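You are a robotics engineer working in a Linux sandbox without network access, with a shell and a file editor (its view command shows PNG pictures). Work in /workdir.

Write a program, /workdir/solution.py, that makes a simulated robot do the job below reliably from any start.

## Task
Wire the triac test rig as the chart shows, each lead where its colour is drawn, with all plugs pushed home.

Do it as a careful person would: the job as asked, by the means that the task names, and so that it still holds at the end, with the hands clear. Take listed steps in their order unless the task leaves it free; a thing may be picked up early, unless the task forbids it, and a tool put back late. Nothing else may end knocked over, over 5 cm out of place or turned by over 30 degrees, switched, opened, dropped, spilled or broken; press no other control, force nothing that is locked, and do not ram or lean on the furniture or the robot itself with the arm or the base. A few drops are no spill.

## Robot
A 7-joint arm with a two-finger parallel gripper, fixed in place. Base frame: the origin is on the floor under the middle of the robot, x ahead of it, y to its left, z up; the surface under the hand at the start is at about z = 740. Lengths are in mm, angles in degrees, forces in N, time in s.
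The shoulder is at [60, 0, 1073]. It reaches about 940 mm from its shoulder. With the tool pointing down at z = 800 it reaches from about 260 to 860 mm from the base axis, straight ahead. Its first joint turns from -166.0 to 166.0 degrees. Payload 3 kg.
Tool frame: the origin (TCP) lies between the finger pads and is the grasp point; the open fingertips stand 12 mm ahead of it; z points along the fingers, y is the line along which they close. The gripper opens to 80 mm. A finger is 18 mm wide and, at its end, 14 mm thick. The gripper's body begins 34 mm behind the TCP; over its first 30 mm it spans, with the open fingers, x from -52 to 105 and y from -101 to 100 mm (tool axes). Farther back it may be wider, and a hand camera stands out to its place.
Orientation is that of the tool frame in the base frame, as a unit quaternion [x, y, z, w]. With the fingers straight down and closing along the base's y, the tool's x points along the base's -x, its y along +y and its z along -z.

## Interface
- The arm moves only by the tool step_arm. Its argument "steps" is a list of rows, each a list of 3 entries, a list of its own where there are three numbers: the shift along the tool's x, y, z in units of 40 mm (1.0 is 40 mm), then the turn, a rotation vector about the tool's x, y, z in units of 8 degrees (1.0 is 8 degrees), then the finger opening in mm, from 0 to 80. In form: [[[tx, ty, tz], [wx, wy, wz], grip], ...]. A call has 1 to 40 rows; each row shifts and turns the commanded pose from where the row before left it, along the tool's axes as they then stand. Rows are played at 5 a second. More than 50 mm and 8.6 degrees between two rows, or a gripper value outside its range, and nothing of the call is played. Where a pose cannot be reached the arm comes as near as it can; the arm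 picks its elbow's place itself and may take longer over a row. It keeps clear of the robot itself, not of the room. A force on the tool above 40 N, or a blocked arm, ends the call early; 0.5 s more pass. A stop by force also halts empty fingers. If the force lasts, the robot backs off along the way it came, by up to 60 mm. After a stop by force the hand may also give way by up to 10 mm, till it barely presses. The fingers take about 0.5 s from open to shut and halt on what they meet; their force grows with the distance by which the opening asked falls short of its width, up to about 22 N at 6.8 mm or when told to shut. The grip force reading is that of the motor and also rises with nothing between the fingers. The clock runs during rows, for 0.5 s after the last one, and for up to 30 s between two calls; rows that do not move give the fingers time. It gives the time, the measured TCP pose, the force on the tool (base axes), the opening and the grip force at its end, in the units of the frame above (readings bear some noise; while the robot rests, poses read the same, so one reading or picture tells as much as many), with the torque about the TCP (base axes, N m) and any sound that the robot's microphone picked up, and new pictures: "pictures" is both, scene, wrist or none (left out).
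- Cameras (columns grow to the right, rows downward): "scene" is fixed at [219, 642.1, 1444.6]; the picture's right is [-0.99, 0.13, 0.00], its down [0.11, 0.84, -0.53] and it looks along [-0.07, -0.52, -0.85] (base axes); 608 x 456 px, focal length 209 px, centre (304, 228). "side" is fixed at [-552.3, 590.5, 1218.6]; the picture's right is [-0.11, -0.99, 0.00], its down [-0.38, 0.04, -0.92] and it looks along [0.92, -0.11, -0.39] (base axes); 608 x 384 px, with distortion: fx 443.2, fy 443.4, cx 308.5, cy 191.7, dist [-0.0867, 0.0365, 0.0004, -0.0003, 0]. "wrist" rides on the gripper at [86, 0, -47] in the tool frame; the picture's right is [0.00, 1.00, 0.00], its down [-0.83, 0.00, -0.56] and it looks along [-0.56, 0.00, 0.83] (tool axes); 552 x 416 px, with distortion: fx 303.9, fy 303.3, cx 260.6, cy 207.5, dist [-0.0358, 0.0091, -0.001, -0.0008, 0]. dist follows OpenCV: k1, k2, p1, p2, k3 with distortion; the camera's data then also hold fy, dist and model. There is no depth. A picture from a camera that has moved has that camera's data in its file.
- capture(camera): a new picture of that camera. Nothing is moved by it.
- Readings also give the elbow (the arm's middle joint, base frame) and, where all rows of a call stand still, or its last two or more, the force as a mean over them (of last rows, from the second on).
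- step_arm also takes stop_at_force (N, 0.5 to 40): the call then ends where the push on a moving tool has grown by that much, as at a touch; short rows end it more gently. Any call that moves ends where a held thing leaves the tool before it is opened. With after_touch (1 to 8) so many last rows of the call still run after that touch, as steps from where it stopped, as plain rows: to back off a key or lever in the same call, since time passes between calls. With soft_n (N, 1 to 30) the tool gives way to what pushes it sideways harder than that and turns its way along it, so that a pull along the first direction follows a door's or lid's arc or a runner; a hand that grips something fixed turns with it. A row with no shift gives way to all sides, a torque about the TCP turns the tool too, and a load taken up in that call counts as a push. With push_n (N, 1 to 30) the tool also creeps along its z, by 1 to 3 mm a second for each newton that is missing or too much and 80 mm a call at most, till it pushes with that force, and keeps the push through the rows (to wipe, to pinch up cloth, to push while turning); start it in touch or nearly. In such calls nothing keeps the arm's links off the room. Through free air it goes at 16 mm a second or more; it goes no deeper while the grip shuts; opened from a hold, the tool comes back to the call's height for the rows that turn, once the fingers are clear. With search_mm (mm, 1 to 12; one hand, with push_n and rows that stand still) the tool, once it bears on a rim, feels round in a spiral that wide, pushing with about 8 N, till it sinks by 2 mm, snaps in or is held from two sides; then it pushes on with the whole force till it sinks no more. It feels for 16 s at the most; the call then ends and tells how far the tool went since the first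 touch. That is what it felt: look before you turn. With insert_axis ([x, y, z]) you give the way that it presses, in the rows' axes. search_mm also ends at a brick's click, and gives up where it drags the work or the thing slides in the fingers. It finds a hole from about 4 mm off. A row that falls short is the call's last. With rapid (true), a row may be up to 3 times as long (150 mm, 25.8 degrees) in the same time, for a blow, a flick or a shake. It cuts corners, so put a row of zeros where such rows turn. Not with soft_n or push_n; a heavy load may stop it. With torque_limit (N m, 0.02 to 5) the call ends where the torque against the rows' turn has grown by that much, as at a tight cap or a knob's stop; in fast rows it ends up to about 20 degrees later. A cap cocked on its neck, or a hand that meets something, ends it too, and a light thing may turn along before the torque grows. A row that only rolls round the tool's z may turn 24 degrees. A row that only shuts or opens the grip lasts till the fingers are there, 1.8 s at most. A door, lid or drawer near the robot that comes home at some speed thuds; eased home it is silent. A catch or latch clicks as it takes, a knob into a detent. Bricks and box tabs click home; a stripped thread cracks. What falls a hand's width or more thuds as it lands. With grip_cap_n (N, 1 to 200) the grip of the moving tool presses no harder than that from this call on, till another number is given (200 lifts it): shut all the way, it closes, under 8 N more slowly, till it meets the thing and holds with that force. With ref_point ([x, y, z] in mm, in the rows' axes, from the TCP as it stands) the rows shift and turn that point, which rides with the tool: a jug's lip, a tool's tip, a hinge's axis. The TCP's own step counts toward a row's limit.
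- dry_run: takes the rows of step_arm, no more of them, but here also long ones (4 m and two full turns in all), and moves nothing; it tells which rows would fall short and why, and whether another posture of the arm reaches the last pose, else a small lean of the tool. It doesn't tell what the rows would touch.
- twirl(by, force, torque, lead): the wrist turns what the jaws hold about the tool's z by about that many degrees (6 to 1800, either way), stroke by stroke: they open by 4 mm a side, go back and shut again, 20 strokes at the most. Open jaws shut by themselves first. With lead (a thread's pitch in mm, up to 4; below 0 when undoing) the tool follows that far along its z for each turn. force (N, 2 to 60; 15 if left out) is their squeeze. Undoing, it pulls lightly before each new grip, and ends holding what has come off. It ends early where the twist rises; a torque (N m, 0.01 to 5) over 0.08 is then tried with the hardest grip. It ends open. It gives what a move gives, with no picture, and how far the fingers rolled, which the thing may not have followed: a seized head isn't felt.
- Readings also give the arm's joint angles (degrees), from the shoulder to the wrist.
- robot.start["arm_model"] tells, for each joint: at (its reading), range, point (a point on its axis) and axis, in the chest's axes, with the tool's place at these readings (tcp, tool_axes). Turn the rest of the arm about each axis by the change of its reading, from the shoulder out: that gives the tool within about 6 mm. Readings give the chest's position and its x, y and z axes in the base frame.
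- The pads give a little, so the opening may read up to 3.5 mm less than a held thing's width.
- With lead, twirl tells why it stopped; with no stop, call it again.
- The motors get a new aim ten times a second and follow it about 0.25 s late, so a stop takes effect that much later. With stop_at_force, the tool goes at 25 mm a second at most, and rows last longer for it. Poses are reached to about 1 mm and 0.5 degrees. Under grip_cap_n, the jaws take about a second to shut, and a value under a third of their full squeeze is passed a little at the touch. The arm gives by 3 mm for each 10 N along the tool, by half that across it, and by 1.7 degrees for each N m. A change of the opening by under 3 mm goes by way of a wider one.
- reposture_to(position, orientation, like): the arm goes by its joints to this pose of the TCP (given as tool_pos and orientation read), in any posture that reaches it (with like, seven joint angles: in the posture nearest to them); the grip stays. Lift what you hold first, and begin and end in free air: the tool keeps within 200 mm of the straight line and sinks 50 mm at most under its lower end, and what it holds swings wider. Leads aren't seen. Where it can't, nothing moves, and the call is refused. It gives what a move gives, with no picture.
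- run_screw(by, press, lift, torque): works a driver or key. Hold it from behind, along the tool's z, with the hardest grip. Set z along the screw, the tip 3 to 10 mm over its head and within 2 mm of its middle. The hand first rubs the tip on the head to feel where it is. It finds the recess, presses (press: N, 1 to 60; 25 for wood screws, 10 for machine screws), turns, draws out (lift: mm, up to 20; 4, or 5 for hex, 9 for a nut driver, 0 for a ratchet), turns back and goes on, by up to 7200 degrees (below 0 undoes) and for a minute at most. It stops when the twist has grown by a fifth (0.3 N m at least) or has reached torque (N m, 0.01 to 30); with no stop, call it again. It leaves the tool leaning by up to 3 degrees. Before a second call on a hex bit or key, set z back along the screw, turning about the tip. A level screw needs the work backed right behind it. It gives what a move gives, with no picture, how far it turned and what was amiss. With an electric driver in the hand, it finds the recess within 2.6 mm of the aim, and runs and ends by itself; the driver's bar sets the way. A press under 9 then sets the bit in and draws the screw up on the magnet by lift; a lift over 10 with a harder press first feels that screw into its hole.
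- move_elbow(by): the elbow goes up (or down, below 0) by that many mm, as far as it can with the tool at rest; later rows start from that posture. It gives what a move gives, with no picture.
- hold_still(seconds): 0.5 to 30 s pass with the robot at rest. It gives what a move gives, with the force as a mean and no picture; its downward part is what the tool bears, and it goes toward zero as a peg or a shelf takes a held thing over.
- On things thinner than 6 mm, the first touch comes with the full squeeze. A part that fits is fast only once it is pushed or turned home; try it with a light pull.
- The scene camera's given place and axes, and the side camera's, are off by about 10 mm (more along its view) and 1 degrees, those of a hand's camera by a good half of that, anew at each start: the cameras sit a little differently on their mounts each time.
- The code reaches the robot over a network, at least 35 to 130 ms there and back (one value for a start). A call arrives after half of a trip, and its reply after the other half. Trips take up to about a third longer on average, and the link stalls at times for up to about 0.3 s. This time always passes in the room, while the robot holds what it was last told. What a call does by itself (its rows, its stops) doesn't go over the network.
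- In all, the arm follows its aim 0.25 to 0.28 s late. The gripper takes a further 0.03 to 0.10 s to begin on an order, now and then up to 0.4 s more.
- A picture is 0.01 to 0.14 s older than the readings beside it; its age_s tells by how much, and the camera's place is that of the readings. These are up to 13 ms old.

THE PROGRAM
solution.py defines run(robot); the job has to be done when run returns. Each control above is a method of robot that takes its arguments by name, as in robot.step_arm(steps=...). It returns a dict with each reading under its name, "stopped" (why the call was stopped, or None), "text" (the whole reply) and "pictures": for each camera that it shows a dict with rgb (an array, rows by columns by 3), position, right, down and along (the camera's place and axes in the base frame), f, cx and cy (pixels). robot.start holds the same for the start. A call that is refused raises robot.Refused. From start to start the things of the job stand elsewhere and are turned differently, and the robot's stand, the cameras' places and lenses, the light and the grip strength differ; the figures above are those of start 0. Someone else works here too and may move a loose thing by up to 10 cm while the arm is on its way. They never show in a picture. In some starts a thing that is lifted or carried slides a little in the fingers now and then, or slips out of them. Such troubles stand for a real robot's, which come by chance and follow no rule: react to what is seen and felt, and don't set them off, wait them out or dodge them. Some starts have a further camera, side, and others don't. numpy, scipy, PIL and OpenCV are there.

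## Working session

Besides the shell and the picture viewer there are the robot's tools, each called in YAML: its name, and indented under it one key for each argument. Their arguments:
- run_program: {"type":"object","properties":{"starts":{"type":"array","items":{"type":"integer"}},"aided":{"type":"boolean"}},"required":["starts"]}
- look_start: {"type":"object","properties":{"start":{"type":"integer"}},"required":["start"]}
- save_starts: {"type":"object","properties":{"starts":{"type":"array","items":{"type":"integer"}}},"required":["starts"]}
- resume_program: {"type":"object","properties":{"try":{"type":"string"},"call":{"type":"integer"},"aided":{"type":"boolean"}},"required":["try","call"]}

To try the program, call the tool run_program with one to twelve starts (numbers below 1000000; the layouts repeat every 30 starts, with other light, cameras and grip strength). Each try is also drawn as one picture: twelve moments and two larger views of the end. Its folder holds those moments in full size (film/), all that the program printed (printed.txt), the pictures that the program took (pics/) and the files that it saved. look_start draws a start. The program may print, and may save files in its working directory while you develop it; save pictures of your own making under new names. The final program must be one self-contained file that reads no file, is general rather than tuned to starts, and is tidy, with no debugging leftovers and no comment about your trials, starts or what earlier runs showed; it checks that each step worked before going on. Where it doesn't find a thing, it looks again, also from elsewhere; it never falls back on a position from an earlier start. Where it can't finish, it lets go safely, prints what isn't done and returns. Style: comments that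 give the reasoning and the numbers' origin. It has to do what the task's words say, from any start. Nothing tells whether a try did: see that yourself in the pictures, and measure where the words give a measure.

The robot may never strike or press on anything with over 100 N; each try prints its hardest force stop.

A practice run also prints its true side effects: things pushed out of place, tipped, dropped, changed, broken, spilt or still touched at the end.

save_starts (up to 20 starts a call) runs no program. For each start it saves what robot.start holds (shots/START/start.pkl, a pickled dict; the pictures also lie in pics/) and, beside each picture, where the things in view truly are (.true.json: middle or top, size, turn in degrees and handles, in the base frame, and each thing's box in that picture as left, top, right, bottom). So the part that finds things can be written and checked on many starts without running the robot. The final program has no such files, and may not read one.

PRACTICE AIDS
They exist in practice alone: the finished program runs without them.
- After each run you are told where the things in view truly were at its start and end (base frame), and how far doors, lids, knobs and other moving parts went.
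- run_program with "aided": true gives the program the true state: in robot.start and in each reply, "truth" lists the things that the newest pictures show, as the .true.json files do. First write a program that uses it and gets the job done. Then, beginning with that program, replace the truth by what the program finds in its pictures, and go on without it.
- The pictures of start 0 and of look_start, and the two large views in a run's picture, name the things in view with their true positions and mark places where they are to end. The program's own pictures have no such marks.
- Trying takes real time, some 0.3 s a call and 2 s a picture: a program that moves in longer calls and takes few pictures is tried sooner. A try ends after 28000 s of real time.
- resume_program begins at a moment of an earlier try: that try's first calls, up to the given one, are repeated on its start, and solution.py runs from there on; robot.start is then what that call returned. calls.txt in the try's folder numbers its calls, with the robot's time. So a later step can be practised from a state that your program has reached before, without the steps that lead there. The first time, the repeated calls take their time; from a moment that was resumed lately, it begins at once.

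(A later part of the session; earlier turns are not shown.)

```bash
cd /workdir && cat src/a_geom.py src/b_rig.py src/e_arm.py
```

```text
"""Wire the triac test rig as its chart shows.

The row of sockets gives a frame for the rig and calibrates the hand camera, which then reads the
chart and finds the plugs by their colour. Each lead is lifted by one plug till it hangs free of
the others; its second plug is laid on a bare place, and both are pushed in till they snap home.
A lead whose plugs cannot be taken where they lie is first laid out anew. At the end the camera
checks every socket. Lengths are in mm, angles in degrees, forces in N.
"""
import collections
import contextlib
import copy
import functools
import itertools

import cv2
import numpy as np
from scipy.ndimage import median_filter
from scipy.optimize import least_squares, linear_sum_assignment
from scipy.spatial.transform import Rotation

X, Y, Z = np.eye(3)

# The rig, as measured in calibrated hand-camera pictures. Rig frame: origin on the bench under
# the middle of the row of sockets, x to the right, y into the boxes, z up.
BENCH_Z = 740.0                  # base frame; a first guess from the task's text
SOCKET_X = np.cumsum([0, 40, 66, 40, 66, 40, 66, 40, 40, 40, 66, 40]) - 272.0
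SOCKET_Z = 34.0
BOX_HALF_ROW, BOX_DEPTH, BOX_HEIGHT = 298.0, 110.0, 70.0
# Middle, width and (log R/G, log B/G) of the tops of supply, lamp load, jig and trigger unit.
BOX_TOPS = [(-146, 92, (0.0, 0.08)), (-40, 92, (0.72, -0.28)),
            (106, 172, (-0.42, 0.30)), (252, 92, (-0.38, -0.42))]


class GiveUp(Exception):
    """The job cannot go on."""


def unit(v):
    return v / np.linalg.norm(v, axis=-1, keepdims=True)


def wrap(angle):
    return (angle + 180.0) % 360.0 - 180.0


def direction(heading, pitch=0.0):
    """Unit vector; heading 0 points at the boxes, positive headings to the left."""
    h, p = np.radians(heading), np.radians(pitch)
    return np.array([-np.sin(h) * np.cos(p), np.cos(h) * np.cos(p), np.sin(p)])


def heading_of(v):
    return np.degrees(np.arctan2(-v[0], v[1]))


def tool_axes(heading, tilt):
    """Fingers down and leaning ahead by tilt, closing across the heading, camera behind."""
    z = direction(heading, tilt - 90.0)
    y = direction(heading + 90.0)
    return np.array([np.cross(y, z), y, z]).T


def grid(origin, u, v, us, vs):
    """Points origin + a u + b v; a runs along the columns, b along the rows."""
    return origin + us[None, :, None] * u + vs[:, None, None] * v


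def peak(scores):
    """Best score and its (column, row), refined by a parabola through its neighbours."""
    r, c = np.unravel_index(scores.argmax(), scores.shape)
    place = []
    for line, i in ((scores[r], c), (scores[:, c], r)):
        bend = line[i - 1] - 2 * line[i] + line[i + 1] if 0 < i < len(line) - 1 else 0.0
        place.append(i + (0.5 * (line[i - 1] - line[i + 1]) / bend if bend < 0 else 0.0))
    return scores[r, c], np.array(place)


class Frame:
    """A level frame inside the base frame."""

    def __init__(self, origin=(0.0, 0.0, 0.0), turn=0.0):
        self.origin, self.turn = np.array(origin, float), turn
        self.axes = Rotation.from_euler('z', turn, degrees=True).as_matrix()

    def inward(self, p):
        return (np.asarray(p, float) - self.origin) @ self.axes

    def outward(self, p):
        return self.origin + np.asarray(p, float) @ self.axes.T


class View:
    """A picture with its camera's lens, place and axes (columns: right, down, along)."""

    def __init__(self, picture):
        self.rgb = np.asarray(picture['rgb'])
        self.pos = np.array(picture['position'], float)
        axes = np.array([picture[k] for k in ('right', 'down', 'along')], float).T
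        self.axes = Rotation.from_matrix(axes).as_matrix()
        self.focal = np.array([picture['f'], picture.get('fy', picture['f'])], float)
        self.centre = np.array([picture['cx'], picture['cy']]) - 0.5   # to pixel middles
        self.dist = np.array(picture.get('dist', np.zeros(5)), float)

    def seen_in(self, frame, mount=np.zeros(6)):
        """The same view in another frame, with the camera's mounting error taken out."""
        view = copy.copy(self)
        view.pos = frame.inward(self.pos + self.axes @ mount[:3])
        view.axes = (frame.axes.T @ self.axes
                     @ Rotation.from_rotvec(np.radians(mount[3:])).as_matrix())
        return view

    def project(self, points):
        """Pixels of points; those behind or far beside the camera land outside the picture."""
        q = (points - self.pos) @ self.axes
        n = q[..., :2] / np.maximum(q[..., 2:], 1e-3)
        x, y = n[..., 0], n[..., 1]
        r2 = np.minimum(x * x + y * y, 4.0)
        k1, k2, p1, p2, k3 = self.dist
        gain = 1 + r2 * (k1 + r2 * (k2 + r2 * k3))
        bent = np.stack([x * gain + 2 * p1 * x * y + p2 * (r2 + 2 * x * x),
                         y * gain + p1 * (r2 + 2 * y * y) + 2 * p2 * x * y], -1)
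        return np.clip(bent * self.focal + self.centre, -9999, 9999)

    def shows(self, points, margin=0):
        px = self.project(points)
        return ((px >= margin) & (px < np.array(self.rgb.shape[1::-1]) - margin)).all(-1)

    def sample(self, points, image=None):
        """The picture, or an image of its size, at a grid of points; 0 outside it."""
        px = self.project(points).astype(np.float32)
        image = self.rgb if image is None else image
        return cv2.remap(image, px[..., 0], px[..., 1], cv2.INTER_LINEAR)

    def grey(self):
        return self.rgb.astype(np.float32).mean(-1)


def chroma(rgb):
    """(log R/G, log B/G): blind to shade, and a colour cast only shifts it."""
    log = np.log(np.asarray(rgb, np.float32) + 4.0)
    return log[..., [0, 2]] - log[..., 1:2]


# ---------------------------------------------------------------------------- finding the rig

def guess_rig(views):
    """Rig frame, to some 30 mm and 10 degrees, from the colours of the boxes' tops."""
    cell = 8.0
    span = np.arange(-1200.0, 1201.0, cell)
    plane = grid(Z * (BENCH_Z + BOX_HEIGHT), X, Y, span, span)
    likeness = np.zeros(plane.shape[:2] + (len(BOX_TOPS),), np.float32)
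    for view in views:
        seen, shown = chroma(view.sample(plane)), view.shows(plane)
        for k, (_, _, colour) in enumerate(BOX_TOPS):
            likeness[..., k] += shown * np.exp(-((seen - colour) ** 2).sum(-1) / (2 * 0.17 ** 2))
    likeness /= len(views)
    middle, best = (len(span) - 1) / 2, (0.0, None)
    for turn in np.arange(-180.0, 180.0, 3.0):
        turned = cv2.warpAffine(likeness, cv2.getRotationMatrix2D((middle, middle), turn, 1),
                                plane.shape[:2])
        # A product, so that all four tops have to be there; the sockets face the robot.
        score = (span > 250)[:, None] * 1.0
        for k, (x, width, _) in enumerate(BOX_TOPS):
            mean = cv2.blur(turned[..., k], (int(width / cell) | 1, int(BOX_DEPTH / cell) | 1))
            score = score * (0.03 + np.roll(mean, (-round(BOX_DEPTH / 2 / cell),
                                                   -round(x / cell)), (0, 1)))
        row, column = np.unravel_index(score.argmax(), score.shape)
        if score[row, column] > best[0]:
            origin = Frame(turn=turn).outward([span[column], span[row], BENCH_Z])
            best = (score[row, column], Frame(origin, turn))
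    return best[1]


def ring_match(image, cell):
    """Likeness to a socket: pale rings of radius 7.6 and 2.75 mm with dark metal between."""
    span = np.arange(-round(8.5 / cell), round(8.5 / cell) + 1) * cell
    r = np.hypot(*np.meshgrid(span, span))
    pattern = np.exp(-((r - 7.6) / 0.8) ** 2) + 0.6 * np.exp(-((r - 2.75) / 0.7) ** 2)
    score = cv2.matchTemplate(image, pattern.astype(np.float32), cv2.TM_CCOEFF_NORMED,
                              mask=(r < 8.4).astype(np.float32))
    return np.where(np.abs(score) <= 1.0, score, 0.0)


def find_socket_row(view):
    """(socket, pixel) of the sockets in a picture whose rig frame is only a guess."""
    grey = view.grey()
    xs, ys, zs = np.arange(-400, 400, 0.5), np.arange(-120, 120, 1.0), np.arange(-17, 18) * 0.5
    score = np.array([ring_match(view.sample(grid(Y * y + Z * SOCKET_Z, X, Z, xs, zs), grey),
                                 0.5)[0] for y in ys])
    rows, columns = np.nonzero((score > 0.6) & (score == cv2.dilate(score, np.ones((15, 31)))))
    rings = np.c_[xs[17 + columns], ys[rows], np.full(len(rows), SOCKET_Z)]
    # Try two rings as two sockets far apart. The camera's mounting error scales the row by up
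    # to a tenth. The row has stretches of four sockets that look alike, so ask for eight.
    best = []
    for left, right in itertools.permutations(rings, 2):
        for i, j in itertools.product(range(3), range(9, 12)):
            along = (right - left) / (SOCKET_X[j] - SOCKET_X[i])
            if abs(np.linalg.norm(along) - 1) < 0.1 and abs(along[1]) < 0.4 * along[0]:
                row = left + (SOCKET_X - SOCKET_X[i])[:, None] * along
                gaps = np.linalg.norm(row[:, None] - rings, axis=-1)
                found = [(k, view.project(rings[g.argmin()])) for k, g in enumerate(gaps)
                         if g.min() < 4]
                best = max(best, found, key=len)
    return best if len(best) >= 8 else []


def socket_place(k):
    return np.array([SOCKET_X[k], 0.0, SOCKET_Z])


def spot_sockets(view, reach, least=0.78):
    """(socket, pixel) of each empty socket that is seen within reach mm of where it is expected."""
    cell, grey, found = 0.25, view.grey(), []
    span = np.arange(-round((8.5 + reach) / cell), round((8.5 + reach) / cell) + 1) * cell
    for k in range(len(SOCKET_X)):
        score = ring_match(view.sample(grid(socket_place(k), X, Z, span, span), grey), cell)
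        match, place = peak(score)
        dx, dz = (place - (len(score) - 1) / 2) * cell
        point = socket_place(k) + dx * X + dz * Z
        if match > least and view.shows(point, 14):
            found.append((k, view.project(point)))
    return found


def adjust(sightings, frame, mount):
    """Fit the rig frame and the hand camera's mounting error to all sockets seen so far.

    Returns both, and the median misfit in pixels."""
    def misfit(p):
        rig = Frame(p[:3], p[3])
        return np.concatenate([(view.seen_in(rig, p[4:]).project(
            np.array([socket_place(k) for k, _ in found])) - [px for _, px in found]).ravel()
            for view, found in sightings])

    def cost(p):
        # Rings are found to 0.3 px; the task gives the mounting error as about 5 mm, 0.6 degrees.
        return np.r_[misfit(p) / 0.3, p[4:7] / 7.0, p[7:] / 0.7, (p[2] - BENCH_Z) / 5.0]

    p = least_squares(cost, np.r_[frame.origin, frame.turn, mount], loss='soft_l1',
                      x_scale='jac').x
    return Frame(p[:3], p[3]), p[4:], np.median(np.abs(misfit(p)))


# ------------------------------------------------------------------------------------ the arm

CAMERA_AT = np.array([86.0, 0.0, -47.0])        # tool frame, from the task's text
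CAMERA_ALONG = np.array([-0.56, 0.0, 0.83])
STILL = [[0.0, 0.0, 0.0], [0.0, 0.0, 0.0]]


class Arm:
    """Moves the tool and takes hand-camera pictures, all in the rig frame."""

    def __init__(self, robot):
        self.robot, self.reply = robot, robot.start
        self.frame, self.mount = Frame(), np.zeros(6)
        self.grip = 40.0
        self.snapped = False

    @property
    def pos(self):
        return self.frame.inward(self.reply['tool_pos'])

    @property
    def axes(self):
        return self.frame.axes.T @ Rotation.from_quat(self.reply['orientation']).as_matrix()

    @property
    def opening(self):
        return self.reply['opening']

    @property  # DEV
    def force(self):  # DEV
        return np.array(self.reply.get('mean force', self.reply['ft_force'])) @ self.frame.axes  # DEV
    @property
    def holding(self):
        """Shut on nothing the opening reads 0.2 mm at most, and on a cable 1.2 or more."""
        return self.grip == 0.0 and self.opening > 0.6

    @property
    def stopped(self):
        return bool(self.reply['stopped'])

    @property
    def azimuth(self):
        """The direction from the shoulder to the tool, as the first joint reads it."""
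        x, y, _ = np.array(self.reply['tool_pos']) - SHOULDER
        return np.degrees(np.arctan2(y, x))

    def rows(self, poses, steps):
        """Rows that go straight from the measured pose through poses, steps mm at a time."""
        rows, pos, axes = [], self.pos, self.axes
        for (goal, goal_axes), step in zip(poses, np.broadcast_to(steps, len(poses))):
            turn = Rotation.from_matrix(axes.T @ goal_axes).as_rotvec()
            n = 1 + int(max(np.linalg.norm(goal - pos) / step, np.degrees(np.linalg.norm(turn)) / 7))
            for _ in range(n):
                rows.append([(axes.T @ (goal - pos) / n / 40).tolist(),
                             (np.degrees(turn) / n / 8).tolist(), self.grip])
                axes = axes @ Rotation.from_rotvec(turn / n).as_matrix()
            pos = goal
        return rows

    def play(self, rows, **options):
        """Play rows; False if the robot stopped them early."""
        for first in range(0, len(rows), 40):
            self.reply = self.robot.step_arm(steps=rows[first:first + 40], **options)
            self.snapped |= 'snap' in self.reply['text']
            note_reply(self, options)  # DEV
            if self.stopped:
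                return False
        return True

    def move(self, *poses, step=40.0, **options):
        return self.play(self.rows(poses, step), **options)

    def shift(self, by, step=40.0, **options):
        return self.move((self.pos + by, self.axes), step=step, **options)

    def settle(self, pos, axes, within):
        """A long move ends up to 4 mm off, a short one about 1 mm: so correct it."""
        for _ in range(3):
            turn = np.degrees(Rotation.from_matrix(self.axes.T @ axes).magnitude())
            if np.linalg.norm(self.pos - pos) < within and turn < 1.0:
                break
            if not self.move((pos, axes), step=15.0):
                return False
        return np.linalg.norm(self.pos - pos) < 3.0

    def set_grip(self, opening):
        self.grip = float(opening)
        self.play([STILL + [self.grip]] * 2)

    def centre_elbow(self):
        """With the tool at heading 0, take the posture that has the whole arm in one plane."""
        roll = wrap(self.azimuth - self.frame.turn - 90.0)
        with contextlib.suppress(self.robot.Refused):       # then the present one has to do
            self.reply = self.robot.reposture_to(
                position=list(self.reply['tool_pos']), orientation=list(self.reply['orientation']),
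                like=[self.azimuth, -10.0, 0.0, 135.0, 0.0, 45.0, roll])

    def raw_view(self):
        return View(self.robot.capture(camera='wrist')['pictures']['wrist'])

    def sight(self):
        return Sight(self.raw_view().seen_in(self.frame, self.mount), self.pos, self.axes, self.opening)


def looking_at(point, heading, tilt, distance):
    """Tool pose that has point in the middle of the hand camera's picture."""
    axes = tool_axes(heading, tilt)
    return np.array(point, float) - axes @ (CAMERA_AT + distance * CAMERA_ALONG), axes
```

```bash
cd /workdir && cat src/c_see.py
```

```text
# ------------------------------------------------------------------------------ seeing colours

# (log R/G, log B/G) of the leads, less that of the bench's green, which takes out the camera's
# colour cast. White and black are the same grey and are told apart by their brightness.
LEADS = {'red': (1.32, 0.06), 'orange': (1.02, -0.66), 'yellow': (0.45, -1.10),
         'blue': (-0.22, 0.76), 'white': (0.27, 0.14), 'black': (0.27, 0.14)}
BENCH_CHROMA = np.array([-0.29, -0.16])
FINGER_HALF, FINGER_THICK, FINGER_TIP = 9.0, 14.0, 12.0     # from the task's text


def ramp(value, low, high):
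    return np.clip((value - low) / (high - low), 0.0, 1.0)


def mix_of(colour):
    """Shares of R, G and B, in which a blend of two colours lies on the line between them."""
    rgb = np.exp(np.insert(colour, 1, 0.0, axis=-1)) * np.float32([0.75, 1.0, 0.85])
    return rgb / rgb.sum(-1, keepdims=True)


@functools.lru_cache(maxsize=None)
def lens_rays(shape, focal, centre, dist):
    """The ray of each pixel, in the camera's axes."""
    pixels = np.stack(np.indices(shape)[::-1], -1).reshape(-1, 1, 2).astype(float)
    lens = np.array([[focal[0], 0, centre[0]], [0, focal[1], centre[1]], [0, 0, 1]])
    flat = cv2.undistortPoints(pixels, lens, np.array(dist)).reshape(shape + (2,))
    return unit(np.dstack([flat, np.ones(shape)]))


class Sight:
    """A hand-camera picture in the rig frame, sorted into bench and the leads' colours.

    share[colour] is how much of each pixel has that colour, and thing how much is not bench.
    Both count only where valid: against the bench, and not behind the fingers."""

    def __init__(self, view, tool_pos, tool_frame, opening):
        self.view = view
        self.rays = lens_rays(view.rgb.shape[:2], tuple(view.focal), tuple(view.centre),
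                              tuple(view.dist)) @ view.axes.T
        landing = view.pos - self.rays * (view.pos[2] / np.minimum(self.rays[..., 2:], -1e-3))
        self.valid = (landing[..., 1] < -1.0) & ~self.fingers(tool_pos, tool_frame, opening)
        self.sort_colours()

    def fingers(self, tool_pos, tool_frame, opening):
        """The pixels that the fingers may hide."""
        eye, rays = (self.view.pos - tool_pos) @ tool_frame, self.rays @ tool_frame
        hidden = np.zeros(rays.shape[:2], bool)
        for x in np.linspace(-FINGER_HALF - 1, FINGER_HALF + 1, 6):
            at = eye + rays * ((x - eye[0]) / np.minimum(rays[..., :1], -1e-3))
            aside, back = np.abs(at[..., 1]) - opening / 2, FINGER_TIP + 1.5 - at[..., 2]
            hidden |= (back > 0) & (aside > -2) & (aside < FINGER_THICK + 5 + 2 * back)
        return hidden

    def sort_colours(self):
        rgb = cv2.GaussianBlur(self.view.rgb.astype(np.float32), (0, 0), 0.6)
        colour, light = chroma(rgb), np.log(rgb[..., 1] + 4.0)
        green = self.valid & (np.abs(colour - BENCH_CHROMA).max(-1) < 0.16)
        bench = np.median(colour[green], 0) if green.sum() > 2000 else BENCH_CHROMA
        green = (self.valid & (np.abs(colour - bench).max(-1) < 0.09)).astype(np.uint8)
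        # The floor beyond the bench is grey as well. The bench is the hull of all that is green.
        solid = cv2.findNonZero(cv2.morphologyEx(green, cv2.MORPH_OPEN, np.ones((7, 7))))
        top = np.zeros_like(green)
        if solid is not None:
            cv2.fillConvexPoly(top, cv2.convexHull(solid), 1)
        self.valid &= cv2.erode(top, np.ones((3, 3))) > 0
        # The hand shades the bench, so brightness is measured against the bench nearby.
        weight = green.astype(np.float32) + 1e-4
        light = light - cv2.blur(light * weight, (91, 91)) / cv2.blur(weight, (91, 91))
        offset = mix_of(colour - bench.astype(np.float32)) - mix_of(np.zeros(2, np.float32))
        blend, miss = {}, {}
        for name, lead in LEADS.items():
            line = mix_of(np.float32(lead)) - mix_of(np.zeros(2, np.float32))
            blend[name] = offset @ line / (line @ line)
            miss[name] = np.linalg.norm(offset - np.clip(blend[name], 0, 1.5)[..., None] * line,
                                        axis=-1)
        hues = [name for name in LEADS if name not in ('white', 'black')]
        nearest = np.min([miss[name] for name in hues], 0)
        share = {name: ramp(blend[name], 0.3, 0.75) * (miss[name] <= nearest) for name in hues}
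        tinted = np.max(list(share.values()), 0)
        # A blurred edge of red or orange on green looks grey too. Half a pixel of white
        # outshines the other half of green; half a pixel of black hardly changes its hue.
        grey = (1 - ramp(miss['white'], 0.04, 0.07)) * (1 - cv2.dilate(tinted, np.ones((3, 3))))
        pale = grey * ramp(blend['white'], 0.5, 0.85)
        share['white'] = pale * ramp(light, -0.3, 0.0)
        # From far up a black cable is three pixels wide, and the camera blurs hues more than that.
        faint = (0.0, 0.25) if self.view.pos[2] > 220 else (0.2, 0.55)
        black = grey * ramp(blend['black'], *faint) * ramp(-light, 0.35, 0.6)
        # The shine along a black barrel is black too; the shaded rim of another lead is not.
        shine = np.minimum(cv2.morphologyEx(black, cv2.MORPH_CLOSE, np.ones((9, 9))), pale)
        black = np.maximum(black, shine * (light < 0.1))
        share['white'] *= 1 - black
        share['black'] = black * (1 - cv2.dilate(np.maximum(tinted, share['white']), np.ones((5, 5))))
        thing = np.max([tinted, share['black'], pale], 0)
        self.share = {name: (s * self.valid).astype(np.float32) for name, s in share.items()}
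        self.thing = (thing * self.valid).astype(np.float32)

    def others(self, colour):
        return np.max([s for name, s in self.share.items() if name != colour], 0)

    def covers(self, points):
        """Which points of a grid are seen against the bench."""
        return self.view.sample(points, self.valid.astype(np.float32)) > 0.99

    def around(self, plug, margin):
        """The window of the picture that holds a plug and margin mm around it."""
        ends = np.array([plug.point(TAIL[0]), plug.point(PIN[1])])
        px = self.view.project((ends[:, None] + (6 + margin) * np.r_[np.eye(3), -np.eye(3)]))
        (left, top), (right, bottom) = px.min((0, 1)).clip(0), px.max((0, 1)).clip(0) + 1
        return slice(int(top), int(bottom)), slice(int(left), int(right))


def read_chart(view):
    """The lead's colour for each socket, or None if the chart is not clearly read.

    The chart leans behind the boxes and shows the sockets as a row of dots, spaced like the real
    ones at three quarters of the size. From each dot a line of the lead's colour runs down over
    plain paper."""
    xs, ups = np.arange(-350.0, 400.0), np.arange(-80.0, 30.0)
    sheet = grid(np.array([0.0, 197.0, 224.0]), X, direction(0, 68.7), xs, ups)
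    image = view.sample(sheet).astype(np.float32)
    best = (0.0, None)
    for slope, row in itertools.product((-0.03, 0.0, 0.03), range(20, len(ups) - 20, 3)):
        band = cv2.warpAffine(image, np.array([[1, 0, 0], [slope, 1, row - 6 - slope * len(xs) / 2]]),
                              (len(xs), 12), flags=cv2.INTER_LINEAR | cv2.WARP_INVERSE_MAP)
        line = np.log(band.mean(0) + 4.0)
        # The paper is the middle value of the 25 mm around; the lines are 6 mm wide.
        paper = median_filter(line, (25, 1))
        ink = np.log(cv2.blur(band, (5, 1)).mean(0) + 4.0) - paper
        strength = np.convolve(np.minimum(np.abs(line - paper).max(-1), 0.4), np.ones(7) / 7, 'same')
        for scale in np.arange(0.69, 0.81, 0.004):
            dots = np.round(SOCKET_X * scale).astype(int)
            middles = np.arange(20 - dots[0], len(xs) - 20 - dots[-1])[:, None] + dots
            between = np.maximum(strength[middles - 12], strength[middles + 12])
            score = (strength[middles] - between).mean(1) - 0.5 * paper[middles, 0].std(1)
            if score.max() > best[0]:
                best = (score.max(), ink[middles[score.argmax()]])
    if best[0] < 0.15:
        return None
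    # Log R, G, B of the printed lines against the paper, scaled to their strongest part.
    printed = {'red': (-0.2, -0.95, -1), 'orange': (0, -0.52, -1), 'yellow': (0, -0.17, -1),
               'blue': (-1, -0.66, -0.17), 'white': (0.05, 0.05, 0.05), 'black': (-1, -1, -1)}
    names = 2 * list(printed)
    inks = best[1] / np.maximum(np.abs(best[1]).max(-1, keepdims=True), 0.6)
    cost = np.linalg.norm(inks[:, None] - [printed[name] for name in names], axis=-1)
    dots, chosen = linear_sum_assignment(cost)
    read_chart.d=(best[0],inks,cost[dots,chosen])  # DEV
    return [names[i] for i in chosen] if cost[dots, chosen].max() < 0.7 else None


# -------------------------------------------------------------------------------- seeing plugs

# A plug's parts as (from, to, radius) along its axis from the middle of its barrel.
BARREL, PIN = (-15.0, 15.0, 6.0), (15.0, 32.0, 2.0)
SLEEVE, TAIL = (-24.0, -15.0, 3.0), (-36.0, -24.0, 2.0)
CABLE_RADIUS = 2.0
SEATED_Y = -14.0                 # the middle of a barrel that is pushed home


class Plug:
    """A plug of some colour: the middle of its barrel, and the axis toward its pin."""
    body, ends = (BARREL, SLEEVE), (PIN, TAIL)      # what must show the colour, and what may
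    radius = BARREL[2]

    def __init__(self, colour, centre, axis, fit=0.0):
        self.colour, self.centre, self.axis, self.fit = colour, centre, axis, fit

    @property
    def heading(self):
        return heading_of(self.axis)

    @property
    def pitch(self):
        return np.degrees(np.arcsin(self.axis[2]))

    def point(self, along):
        return self.centre + along * self.axis

    def moved(self, centre, axis):
        return type(self)(self.colour, centre, axis, self.fit)

    def miss(self, eye, rays, *parts):
        """By how many mm the rays from eye pass outside the parts; below 0 where they hit."""
        offset = eye - self.centre
        slope, ahead = rays @ self.axis, offset @ self.axis
        sine = np.sqrt(np.maximum(1 - slope ** 2, 1e-6))
        aside = np.abs(rays @ np.cross(offset, self.axis)) / sine
        along = ahead - (rays @ offset - slope * ahead) / sine ** 2 * slope
        misses = []
        for start, end, radius in parts:
            beyond = np.abs(along - (start + end) / 2) - (end - start) / 2
            chord = np.sqrt(np.maximum(radius ** 2 - aside ** 2, 0.0))
            misses.append(np.maximum(aside - radius, beyond * sine - np.abs(slope) * chord))
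        return np.min(misses, 0)


class Stretch(Plug):
    """A short piece of cable, seen and grasped like a thin plug."""
    radius = CABLE_RADIUS
    body, ends = ((-9.0, 9.0, radius),), ((8.0, 20.0, 5.0), (-20.0, -8.0, 5.0))    # it may curve


def fit_plug(sights, plug, pose, spread):
    """Fit a plug's outline to its colour in the pictures.

    pose(p) is the plug for the numbers p, which are about 0 give or take spread. The result's
    fit is the share of its barrel that shows the colour, less that of the rim around it."""
    data = []
    for sight in sights:
        window = sight.around(plug, 8.0)
        rays, own = sight.rays[window], sight.share[plug.colour][window]
        # Another lead may lie over the plug, so its pixels tell nothing.
        use = ((plug.miss(sight.view.pos, rays, *plug.body) < 7.0) & sight.valid[window]
               & (sight.others(plug.colour)[window] < 0.4))
        stride = 1 + use.sum() // 1500
        pixel = np.linalg.norm(plug.centre - sight.view.pos) / sight.view.focal[0]
        data.append((sight.view.pos, rays[use][::stride], own[use][::stride], pixel))

    def misfit(p, blur):
        model, errors = pose(p), []
        for eye, rays, own, pixel in data:
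            must, may = (ramp(-model.miss(eye, rays, *parts), -blur * pixel, blur * pixel)
                         for parts in (plug.body, plug.ends))
            errors.append(own - np.clip(own, must, np.maximum(must, may)))
        return np.concatenate(errors + [p / spread])

    p = np.zeros(len(spread))
    for blur in (4.0, 1.3):
        p = least_squares(misfit, p, args=(blur,), x_scale=spread, max_nfev=10, ftol=1e-3).x
    model = pose(p)
    inner, rim = [np.zeros(1)], [np.zeros(1)]
    for eye, rays, own, _ in data:
        miss = model.miss(eye, rays, plug.body[0])
        inner.append(own[miss < -0.5])
        rim.append(own[(miss > 1.5) & (miss < 4.0)])
    model.fit = np.concatenate(inner).mean() - np.concatenate(rim).mean()
    return model


def fit_lying(sights, plug):
    """Refine a plug on the bench. Its height and pitch are free where two pictures tell them."""
    def pose(p):
        lift, pitch = p[3:] if len(p) > 3 else (0.0, 0.0)
        return plug.moved(plug.centre + [p[0], p[1], lift],
                          direction(plug.heading + p[2], plug.pitch + pitch))

    spread = np.array([5.0, 5.0, 10.0, 2.0, 4.0])
    return fit_plug(sights, plug, pose, spread if len(sights) > 1 else spread[:3])


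def sound_height(sights, plug):
    """A thing that the first picture shows, slid along its rays to where the others show it.

    It is found as if it lay on the bench, but it may rest on wired leads, up to their height."""
    eye = sights[0].view.pos
    heights = np.array([(z - rise, z + rise) for z in np.arange(plug.radius, 50.0, 2.0)
                        for rise in range(-6, 7, 2) if z - abs(rise) >= plug.radius])
    rays = np.array([plug.point(-12.0), plug.point(12.0)]) - eye
    ends = eye + rays * ((heights - eye[2]) / rays[:, 2])[..., None]
    lines = ends[:, :1] + np.linspace(0, 1, 13)[:, None] * (ends[:, 1:] - ends[:, :1])
    score = sum(sight.view.sample(lines, cv2.blur(sight.share[plug.colour], (5, 5))).mean(1)
                for sight in sights[1:])
    back, front = ends[np.argmax(score - 0.002 * heights.sum(1))]       # in doubt, the lower
    return plug.moved((back + front) / 2, unit(front - back))


def along_and_aside(heading, reach):
    """For a square of 1 mm cells, how far each is along and beside a line through its middle."""
    x, y = np.meshgrid(*2 * [np.arange(-reach, reach + 1)])
    ahead = direction(heading)
    return x * ahead[0] + y * ahead[1], np.abs(x * ahead[1] - y * ahead[0])


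@functools.lru_cache(maxsize=None)
def plug_pattern(heading):
    """Weights, at 1 mm a cell, that respond to a barrel with its sleeve and cable behind it."""
    along, aside = along_and_aside(heading, 42)
    zones = [(1.0, (np.abs(along) < 14) & (aside < 5)),
             (-0.7, (np.abs(along) < 14) & (aside > 9.5) & (aside < 13)),
             (-0.3, (np.abs(along) > 20) & (np.abs(along) < 26) & (aside > 4) & (aside < 7)),
             (0.2, (along < -18) & (along > -25) & (aside < 3)),
             (-0.2, (along > 18) & (along < 25) & (aside < 3)),
             (0.3, (along < -32) & (along > -41) & (aside < 6)),
             (-0.15, (along > 33) & (along < 41) & (aside < 6))]
    return sum(weight * zone / zone.sum() for weight, zone in zones).astype(np.float32)


# A plan is the part of the bench where leads may lie, seen from above at 1 mm a cell.
PLAN_X, PLAN_Y = np.arange(-400.0, 400.0), np.arange(-340.0, 40.0)


def plan_points(height):
    return grid(Z * height, X, Y, PLAN_X, PLAN_Y)


def passing_under(own, other):
    """The cells of two plans where the one colour has a gap that the other fills."""
    gaps = cv2.morphologyEx(own, cv2.MORPH_CLOSE, np.ones((9, 9))) - own
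    return np.minimum(gaps, cv2.dilate(other, np.ones((3, 3))))


def cell_of(point):
    return int(round(point[0] - PLAN_X[0])), int(round(point[1] - PLAN_Y[0]))


def find_plugs(sight, colour):
    """The plugs of a colour that lie on the bench in a picture."""
    points, plugs = plan_points(BARREL[2]), []
    plan = sight.view.sample(points, sight.share[colour])
    plan += passing_under(plan, sight.view.sample(points, sight.others(colour)))
    for _ in range(6):
        # Only barrels are thick: a cable fills less than half of a 9 mm square.
        _, thick, _, spot = cv2.minMaxLoc(cv2.blur(plan, (9, 9)))
        if thick < 0.7:
            break
        patch = cv2.getRectSubPix(plan, (117, 117), spot)
        score, place, heading = max(
            (peak(cv2.matchTemplate(patch, plug_pattern(heading), cv2.TM_CCORR)) + (heading,)
             for heading in range(-180, 180, 8)), key=lambda found: found[0])
        x, y = place - 16 + [PLAN_X[spot[0]], PLAN_Y[spot[1]]]
        cv2.circle(plan, spot, 6, 0, -1)
        if score > 0.7:
            plug = fit_lying([sight], Plug(colour, np.array([x, y, BARREL[2]]), direction(heading)))
            cv2.line(plan, cell_of(plug.point(-14)), cell_of(plug.point(14)), 0, 16)
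            whole = sight.covers(np.array([[plug.point(-28), plug.point(17)]])).all()
            plug.score = score  # DEV
            if plug.fit > 0.6 and whole:
                plugs.append(plug)
    return plugs


def find_stretches(sight, colour):
    """Straight pieces of a lead's cable with room for a finger on each side, the barest first."""
    points, headings = plan_points(CABLE_RADIUS), range(-90, 90, 10)
    own = sight.view.sample(points, sight.share[colour])
    busy = np.maximum(sight.view.sample(points, sight.thing), ~sight.covers(points))
    scores = []
    for heading in headings:
        along, aside = along_and_aside(heading, 28)
        core, beside = (np.abs(along) < 11) & (aside < 1.5), (np.abs(along) < 13) & (aside > 5)
        scores.append(cv2.filter2D(own, -1, np.float32(core / core.sum()))
                      - 8 * cv2.filter2D(busy, -1, np.float32(beside / beside.sum())))
    best, stretches = np.max(scores, 0), []
    for _ in range(12):
        _, score, _, (column, row) = cv2.minMaxLoc(best)
        if score < 0.4:
            break
        heading = headings[np.argmax([s[row, column] for s in scores])]
        stretches.append(Stretch(colour, points[row, column], direction(heading), score))
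        cv2.circle(best, (column, row), 20, 0, -1)
    return stretches


def seated_plug(colour, socket, y=SEATED_Y):
    return Plug(colour, socket_place(socket) + y * Y, Y)


def fit_seated(sight, socket, colour):
    """The plug of that colour that sticks in a socket, or None."""
    # Only the barrel's rear end and the sleeve are seen against the bench. That end is where
    # the colour begins to fill a strip twice as wide as the cable.
    ys = np.arange(-62.0, -17.0)
    strip = grid(socket_place(socket), X, Y, np.arange(-4.0, 5.0), ys)
    thick = np.nonzero(sight.view.sample(strip, sight.share[colour]).mean(1) > 0.8)[0]
    if len(thick) < 3:
        return None
    start = seated_plug(colour, socket, ys[thick[0]] - BARREL[0] + 4)
    plug = fit_plug([sight], start, lambda p: start.moved(start.centre + [p[0], p[1], 0.0], Y),
                    np.array([1.0, 5.0]))
    return plug if plug.fit > 0.5 else None
```

```bash
cd /workdir && cat src/d_plan.py; cat dev/hooks.py
```

```text
# ---------------------------------------------------------------------------- planning grasps

SHOULDER = np.array([60.0, 0.0, 1073.0])
# Lower edges of the hand in the tool frame: body, the box on its front, the camera behind it.
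HAND = np.array([(x, y, z) for y in np.linspace(-104, 104, 9)
                 for x, z in ((-22, -34), (22, -34), (-28, -55), (28, -55))]
                + [(x, y, -46) for x, y in itertools.product((-53, 70, 106), (-20, 20))], float)


def in_reach(frame, pos, axes):
    """Whether the arm gets there with its elbow still bent and its last joint in range.

    From the arm model: the wrist is 207 mm behind the TCP and 88 mm off its axis, upper arm and
    forearm stretch to 719 mm, and the last joint turns from -209 to 119 degrees."""
    place, z = frame.outward(pos), frame.axes @ axes[:, 2]
    to_wrist = place - 207.0 * z - SHOULDER
    along = to_wrist @ z
    stretch = np.hypot(along, np.linalg.norm(to_wrist - along * z) - 88.0)
    heading = heading_of(-axes[:, 0])
    roll = wrap(heading_of(place - SHOULDER) - frame.turn) - heading
    # Moves turn the short way, so no heading may be half a turn from those of the looks.
    return 240.0 < stretch < 703.0 and -195.0 < roll < 105.0 and abs(heading) < 135.0


def finger_points(opening):
    """Corners of the fingers in the tool frame; they grow 12 mm thicker toward the hand."""
    return np.array([(x, side * (opening / 2 + y), z) for side in (-1, 1)
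                     for x in (-FINGER_HALF, FINGER_HALF)
                     for z, thick in ((FINGER_TIP, FINGER_THICK), (-10, 18.0), (-25, 26.0))
                     for y in (0, thick / 2, thick)])


def hand_clear(pos, axes, opening, taken):
    """Whether the hand keeps off bench, boxes, charts and the plugs in the taken sockets."""
    x, y, z = (pos + np.r_[HAND, finger_points(opening)] @ axes.T).T
    boxes = (y > -3) & (z < BOX_HEIGHT + 4) & (np.abs(x) < BOX_HALF_ROW + 4)
    lamp = (y > 30) & (z < 140)
    chart = (y > -14) & (x > 315) & (z < 300)        # the other rig's, right of the boxes
    plugs = (y > -42) & (z < SOCKET_Z + 9) & (
        np.abs(x[:, None] - SOCKET_X[sorted(taken)]) < 9).any(1)
    return not (boxes | lamp | chart | plugs).any() and z[:len(HAND)].min() > 15


def tip_depth(tilt):
    """How far the fingertips' lower edge is under the TCP."""
    return FINGER_TIP * np.cos(np.radians(tilt)) + FINGER_HALF * abs(np.sin(np.radians(tilt)))


class Clutter:
    """What lies around a plug and its cable, from pictures taken from different sides.

    A point in the air is free if any picture sees the bench, or this plug, behind it."""

    def __init__(self, sights, plug):
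        self.sights, self.shown, self.free, self.well_free = sights, [], [], []
        for sight in sights:
            eye = sight.view.pos
            pixel = np.linalg.norm(plug.centre - eye) / sight.view.focal[0]
            own = plug.miss(eye, sight.rays, *plug.body, *plug.ends) < 2.0
            pin = plug.miss(eye, sight.rays, plug.ends[0]) < 2.0        # steel looks grey
            hued = np.max([s for name, s in sight.share.items()
                           if name not in (plug.colour, 'white', 'black')], 0)
            foreign = np.where(pin, hued, np.where(own, sight.others(plug.colour), sight.thing))
            # Only the core of a black cable is told from a shadow.
            foreign = np.maximum(foreign, cv2.dilate(sight.share['black'] * ~own, np.ones((3, 3))))
            # What is under 2 mm wide is the blurred edge of something, not a cable.
            square = np.ones(2 * [int(2.0 / pixel) | 1])
            foreign = cv2.morphologyEx(np.float32(foreign > 0.5), cv2.MORPH_OPEN, square)
            self.shown.append(foreign)
            self.free.append(sight.valid * (1 - foreign))
            self.well_free.append(sight.valid * (1 - cv2.dilate(foreign, square)))

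    def in_way(self, grasp):
        """Square mm of things, seen from above, that the fingers would meet or pinch."""
        ahead, left = direction(grasp.heading), direction(grasp.heading + 90.0)
        half_width, lean = grasp.opening / 2 + FINGER_THICK + 1, np.tan(np.radians(grasp.tilt))
        along, aside = np.arange(-10.5, 11.0, 1.5), np.arange(-half_width, half_width + 0.1, 1.5)

        def sample(images, heights):
            """Truth values by picture, height, row and column."""
            points = np.concatenate([grid(grasp.point + (Z - ahead * lean) * (z - grasp.point[2]),
                                          left, ahead, aside, along) for z in heights])
            return np.array([sight.view.sample(points, image).reshape(len(heights), len(along), -1)
                             for sight, image in zip(self.sights, images)]) > 0.5

        # A flat cable shows at the same place in every picture in which the plug does not hide it.
        flat = sample(self.shown, [CABLE_RADIUS]).sum(0) >= 2
        # The outlines of a cable in the air meet only within about 2 mm of its height. They are
        # widened for safety, though not so low down that flat cables would seem to reach there.
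        low, high = np.arange(9.0, 15.0, 2.0), np.arange(15.0, 52.0, 2.0)
        filled = np.r_[flat, ~sample(self.free, low).any(0), ~sample(self.well_free, high).any(0)]
        return 2.25 * filled[np.r_[2 * CABLE_RADIUS, low, high] > grasp.lift].any(0).sum()


class Grasp:
    """A way to take hold of a lead.

    point is what comes between the fingers, and lift is the fingertips' height over the bench."""

    def __init__(self, point, heading, tilt, lift, opening, width):
        self.point, self.heading, self.tilt, self.lift = point, heading, tilt, lift
        self.opening, self.width = opening, width
        self.axes = tool_axes(heading, tilt)

    def tcp(self, higher=0.0):
        """The TCP's place on the tool's axis through point, at the hold or that much higher."""
        height = tip_depth(self.tilt) + self.lift + higher
        return self.point + self.axes[:, 2] * (height - self.point[2]) / self.axes[2, 2]


TILTS = (10.0, 14.0, 18.0, 22.0)     # upright, the hand would hit the boxes; more lowers the camera
UPRIGHT = (0.0, 5.0) + TILTS         # away from the boxes, level fingertips reach deepest


def best_grasp(options, tilts, lift, clutter, frame, taken):
    """The cheapest of the options (cost, point, heading, opening, width) that has room, or None."""
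    best = (np.inf, None)
    for cost, point, heading, opening, width in sorted(options, key=lambda option: option[0]):
        if cost >= best[0]:
            break
        for tilt in tilts:
            grasp = Grasp(point, heading, tilt, lift, opening, width)
            if (in_reach(frame, grasp.tcp(), grasp.axes)
                    and hand_clear(grasp.tcp(), grasp.axes, opening, taken)):
                cost += 0.1 * (tilt - tilts[0])
                grasp.cost = cost  # DEV
                if cost < best[0] and clutter.in_way(grasp) <= 5:
                    best = (cost, grasp)
                break
    return best[1]


def barrel_options(plug, alongs):
    """Holds on the barrel. The closing fingers square up a plug that lies askew between them."""
    for along, skew, gap in itertools.product(alongs, (0, -12, 12, -24, 24, -36, 36), (6.0, 3.0)):
        slant = np.radians(abs(skew))
        opening = 2 * (BARREL[2] / np.cos(slant) + FINGER_HALF * np.tan(slant) + gap)
        cost = 0.25 * abs(along + 4) + abs(skew) / 8 + (6.0 - gap) / 3
        yield cost, plug.point(along), plug.heading + skew, opening, 2 * BARREL[2]


def plugging_grasp(plug, socket, clutter, frame, taken):
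    """A hold in which the plug can go into its socket, or None.

    Ahead of the barrel's middle the fingers would meet the box before the plug is home."""
    seated = socket_place(socket) + [0, SEATED_Y, 8.0]
    tilts = [tilt + plug.pitch for tilt in TILTS if in_reach(frame, seated, tool_axes(0, tilt))]
    options = barrel_options(plug, (-1, -4, -7, -10, -13))
    return best_grasp(options, tilts, max(plug.centre[2] - 7.0, 1.0), clutter, frame, taken)


def moving_grasp(plug, clutter, frame, taken):
    """A hold that is only good for moving a plug, or None.

    The fingertips stay over the cables that lie flat, and still get under the barrel's middle."""
    lift = max(2 * CABLE_RADIUS + 0.3, plug.centre[2] - 7.0)
    return best_grasp(barrel_options(plug, range(-12, 13, 4)), UPRIGHT, lift, clutter, frame, taken)


def cable_grasp(stretch, clutter, frame, taken):
    """A hold on a piece of cable, or None."""
    options = [(abs(along) / 8 + abs(skew) / 15 + abs(wrap(stretch.heading + turn)) / 90 + cost,
                stretch.point(along), stretch.heading + turn + skew, opening, 2 * CABLE_RADIUS)
               for along, skew, turn, (opening, cost) in itertools.product(
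                   (0, -5, 5), (0, -15, 15, -30, 30), (0, 180), ((20.0, 0.0), (14.0, 1.0)))]
    # On the bench a cable is so low that the fingertips have to go down till they touch.
    return best_grasp(options, UPRIGHT, max(stretch.centre[2] - 8.0, -1.0), clutter, frame, taken)


def seated_grasp(plug, frame):
    """A hold on a plug that is in a socket."""
    grasps = [Grasp(plug.point(-5.0), 0.0, tilt, SOCKET_Z - BARREL[2], 22.0, 2 * BARREL[2])
              for tilt in TILTS]
    return next((grasp for grasp in grasps if in_reach(frame, grasp.tcp(), grasp.axes)), grasps[-1])


# ------------------------------------------------------------------------- planning the order

def crowding(plan):
    """About 1 on a cable, 0.5 a finger's width beside it and 0.1 where it is out of the way."""
    return 11.0 * cv2.GaussianBlur(plan.astype(np.float32), (0, 0), 18.0)


def wired_plan(left, right):
    """Where a lead will lie between two sockets: a bow that is the deeper the narrower it is.

    It may also twist or lean, and then crosses the ground inside the bow."""
    span, angle = SOCKET_X[right] - SOCKET_X[left], np.linspace(0.0, np.pi, 30)
    xs = SOCKET_X[left] + span * (0.35 * (1 - np.cos(angle)) + 0.3 * angle / np.pi)
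    ys = -20.0 - (170.0 - 0.23 * span) * np.sin(angle)
    plan = np.zeros((len(PLAN_Y), len(PLAN_X)), np.float32)
    bow = [np.int32([cell_of(p) for p in zip(xs, ys)])]
    return cv2.polylines(cv2.fillPoly(plan, bow, 0.025), bow, False, 1.0, 3)


class Bench:
    """The leads as they lie in some pictures of the whole bench."""

    def __init__(self, sights):
        self.sights = sights
        points = plan_points(3.0)
        seen = np.array([sight.covers(points) for sight in sights])
        weights = (seen / np.maximum(seen.sum(0), 1)).astype(np.float32)
        self.plans = {colour: sum(w * sight.view.sample(points, sight.share[colour])
                                  for w, sight in zip(weights, sights)) for colour in LEADS}
        self.crowds = {colour: crowding(plan) for colour, plan in self.plans.items()}

    def crowd_of_others(self, colour):
        return sum(crowd for name, crowd in self.crowds.items() if name != colour)

    def plugs(self, colour, count):
        """The count clearest plugs of a colour, the easiest to take first."""
        found = [plug for sight in self.sights for plug in find_plugs(sight, colour)]
        plugs = []
        for plug in sorted(found, key=lambda plug: -plug.fit):
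            if all(np.linalg.norm(other.centre - plug.centre) > 11 for other in plugs):
                plugs.append(plug)
        crowd = self.crowd_of_others(colour)
        return sorted(plugs[:count], key=lambda plug: trouble(plug, [crowd]))

    def stretches(self, colour):
        """Pieces of a cable to take it by, the barest first."""
        crowd = self.crowd_of_others(colour)
        found = [stretch for sight in self.sights for stretch in find_stretches(sight, colour)]
        return sorted(found, key=lambda s: trouble(s, [crowd]) - s.fit + ramp(s.centre[1], -150, 0))

    def order(self, plugs, wiring):
        """The colours with loose plugs, in the order that leaves each the freest plug.

        A lead that is wired no longer lies where it did, but it hangs over what lies in front
        of its sockets. And a lead that is pulled from under a loose one throws that about."""
        wired = {colour: crowding(wired_plan(*[k for k, c in enumerate(wiring) if c == colour]))
                 for colour in plugs}
        under = {(low, high): ramp(passing_under(self.plans[low], self.plans[high]).sum(), 4, 12)
                 for low, high in itertools.permutations(plugs, 2)}

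        def cost(order):
            total, crowds = 0.0, dict(self.crowds)
            for i, colour in enumerate(order):
                others = [crowd for name, crowd in crowds.items() if name != colour]
                total += min(trouble(plug, others) for plug in plugs[colour])
                total += 0.25 * sum(under[colour, later] for later in order[i + 1:])
                crowds[colour] = wired[colour]
            return total

        return min(itertools.permutations(plugs), key=cost)

    def bare_place(self, colour, preference):
        """(cost, point) of the best place to lay a plug; preference(x) adds to the cost."""
        points = plan_points(BARREL[2])
        x, y = points[..., 0], points[..., 1]
        cost = 3 * self.crowd_of_others(colour) + np.abs(y + 150) / 60 + preference(PLAN_X)
        cost[(np.abs(x) > 290) | (y > -100) | (y < -200)] = np.inf
        best = np.unravel_index(cost.argmin(), cost.shape)
        return cost[best], points[best]


def trouble(plug, crowds):
    """How hard a plug is to get at, from 0 to about 2."""
    column, row = np.clip(cell_of(plug.point(-4)), 0, (len(PLAN_X) - 1, len(PLAN_Y) - 1))
    return min(sum(crowd[row, column] for crowd in crowds), 1.2) ** 2 + (plug.heading / 150) ** 2


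import pickle, time
np.set_printoptions(suppress=True, linewidth=200, precision=1)
_n = [0]
def note(*a):
    print(*[round(float(x), 2) if isinstance(x, (float, np.floating)) else x for x in a], file=open('note.txt', 'a'))
_KEYS = ('time','tool_pos','orientation','ft_force','mean force','ft_torque','opening','grip_force','joint angles','elbow','chest position','chest axes')
def note_reply(arm, options):
    r = arm.reply
    extra = [l for l in r['text'].split('\n') if l.split(':')[0] not in _KEYS and not l.startswith(('joints allow', 'stops so far', 'stopped'))]
    line = f"      t={r['time']} {arm.pos} F{arm.force} op {r['opening']} q{np.round(r['joint angles']).astype(int).tolist()} {list(options)} {r['stopped']} {extra}"
    print(line, file=open('moves.txt', 'a'))
    if (r['stopped'] and ('as much as was asked' not in r['stopped'] or options.get('stop_at_force') == SNAG) and 'search_mm' not in options) or any('snap' not in e for e in extra): note(line[:250])
def _name(tag):
    _n[0] += 1
    note('    [pic %02d %s]' % (_n[0], tag))
    return 'd%02d_%s' % (_n[0], tag)
def _outline(im, s, p, col):
    m = p.miss(s.view.pos, s.rays, *p.body, p.ends[0])
    cs, _ = cv2.findContours((m < 0).astype(np.uint8), cv2.RETR_LIST, cv2.CHAIN_APPROX_NONE); cv2.drawContours(im, cs, -1, col, 1)
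def _bgr(s): return np.clip(s.view.rgb[..., ::-1] * 1.3, 0, 255).astype(np.uint8).copy()
def _dump(name, sights, **kw):
    pickle.dump(dict(sights=[(s.view.__dict__, s.args) for s in sights], **kw), open(name + '.pkl', 'wb'))
def note_survey(job, plugs):
    note('survey t=%.0f' % job.arm.reply['time'], ' '.join('%s(%.0f,%.0f,%.0f)' % (p.colour[:3], *p.centre[:2], p.heading) for p in sorted(plugs, key=lambda p: p.centre[0])), 'taken', len(job.taken))
    xs, ys = np.arange(-370., 420), np.arange(30., -330, -1)
    g = grid(Z * 5, X, Y, xs, ys); im = np.zeros(g.shape, np.uint8); best = np.full(g.shape[:2], 1e9)
    for s in job.bench.sights:
        d = np.where(s.view.shows(g), np.abs(g[..., 0] - s.view.pos[0]), 1e9)
        im[d < best] = s.view.sample(g, _bgr(s))[d < best]; best = np.minimum(best, d)
    for p in plugs:
        a, b = [(int(q[0] - xs[0]), int(ys[0] - q[1])) for q in (p.point(-15), p.point(32))]
        cv2.line(im, a, b, (255, 0, 255), 1); cv2.circle(im, b, 2, (255, 0, 255), -1)
    name = _name('survey'); cv2.imwrite(name + '.jpg', im); _dump(name, job.bench.sights, taken=job.taken)
def note_sights(tag, sights, plug):
    ims = [_bgr(s) for s in sights]
    for im, s in zip(ims, sights): _outline(im, s, plug, (255, 0, 255))
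    name = _name(tag); cv2.imwrite(name + '.jpg', np.hstack(ims)); _dump(name, sights, plug=plug.__dict__)
def note_grasp(clutter, plug, g, *more):
    note('  grasp', g and ('along %.0f skew %.0f tilt %.0f open %.0f w %.0f lift %.1f cost %.1f' % ((g.point - plug.centre) @ plug.axis, wrap(g.heading - plug.heading), g.tilt, g.opening, g.width, g.lift, g.cost)), *more)
    ims = []
    for s, f in zip(clutter.sights, clutter.shown):
        im = _bgr(s); _outline(im, s, plug, (255, 0, 255))
        cs, _ = cv2.findContours(f.astype(np.uint8), cv2.RETR_LIST, cv2.CHAIN_APPROX_NONE); cv2.drawContours(im, cs, -1, (0, 255, 0), 1)
        if g:
            for side in (-1, 1):
                c = np.array([(x, side * (g.opening / 2 + y), 12) for x, y in ((-9, 0), (9, 0), (9, 14), (-9, 14))])
                cv2.polylines(im, [np.int32(s.view.project(g.tcp() + c @ g.axes.T))], True, (0, 255, 255), 1)
        c = np.clip(s.view.project(plug.centre), 0, 999)
        ims.append(cv2.getRectSubPix(im, (280, 300), (float(c[0]), float(c[1] - 20)))[::-1, ::-1])
    name = _name('grasp'); cv2.imwrite(name + '.jpg', np.hstack(ims)); _dump(name, clutter.sights, plug=plug.__dict__)
def note_hand(job, tag):
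    s = job.arm.sight(); name = _name(tag)
    cv2.imwrite(name + '.jpg', np.clip(s.view.rgb[::-1, ::-1, ::-1] * 1.8, 0, 255).astype(np.uint8)); _dump(name, [s])
_init = Sight.__init__
def _keep(self, view, *a):
    self.args = a; _init(self, view, *a)
Sight.__init__ = _keep
```

View /workdir/runs/017_start89/d11_survey.jpg

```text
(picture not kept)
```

View /workdir/runs/017_start89/d16_survey.jpg

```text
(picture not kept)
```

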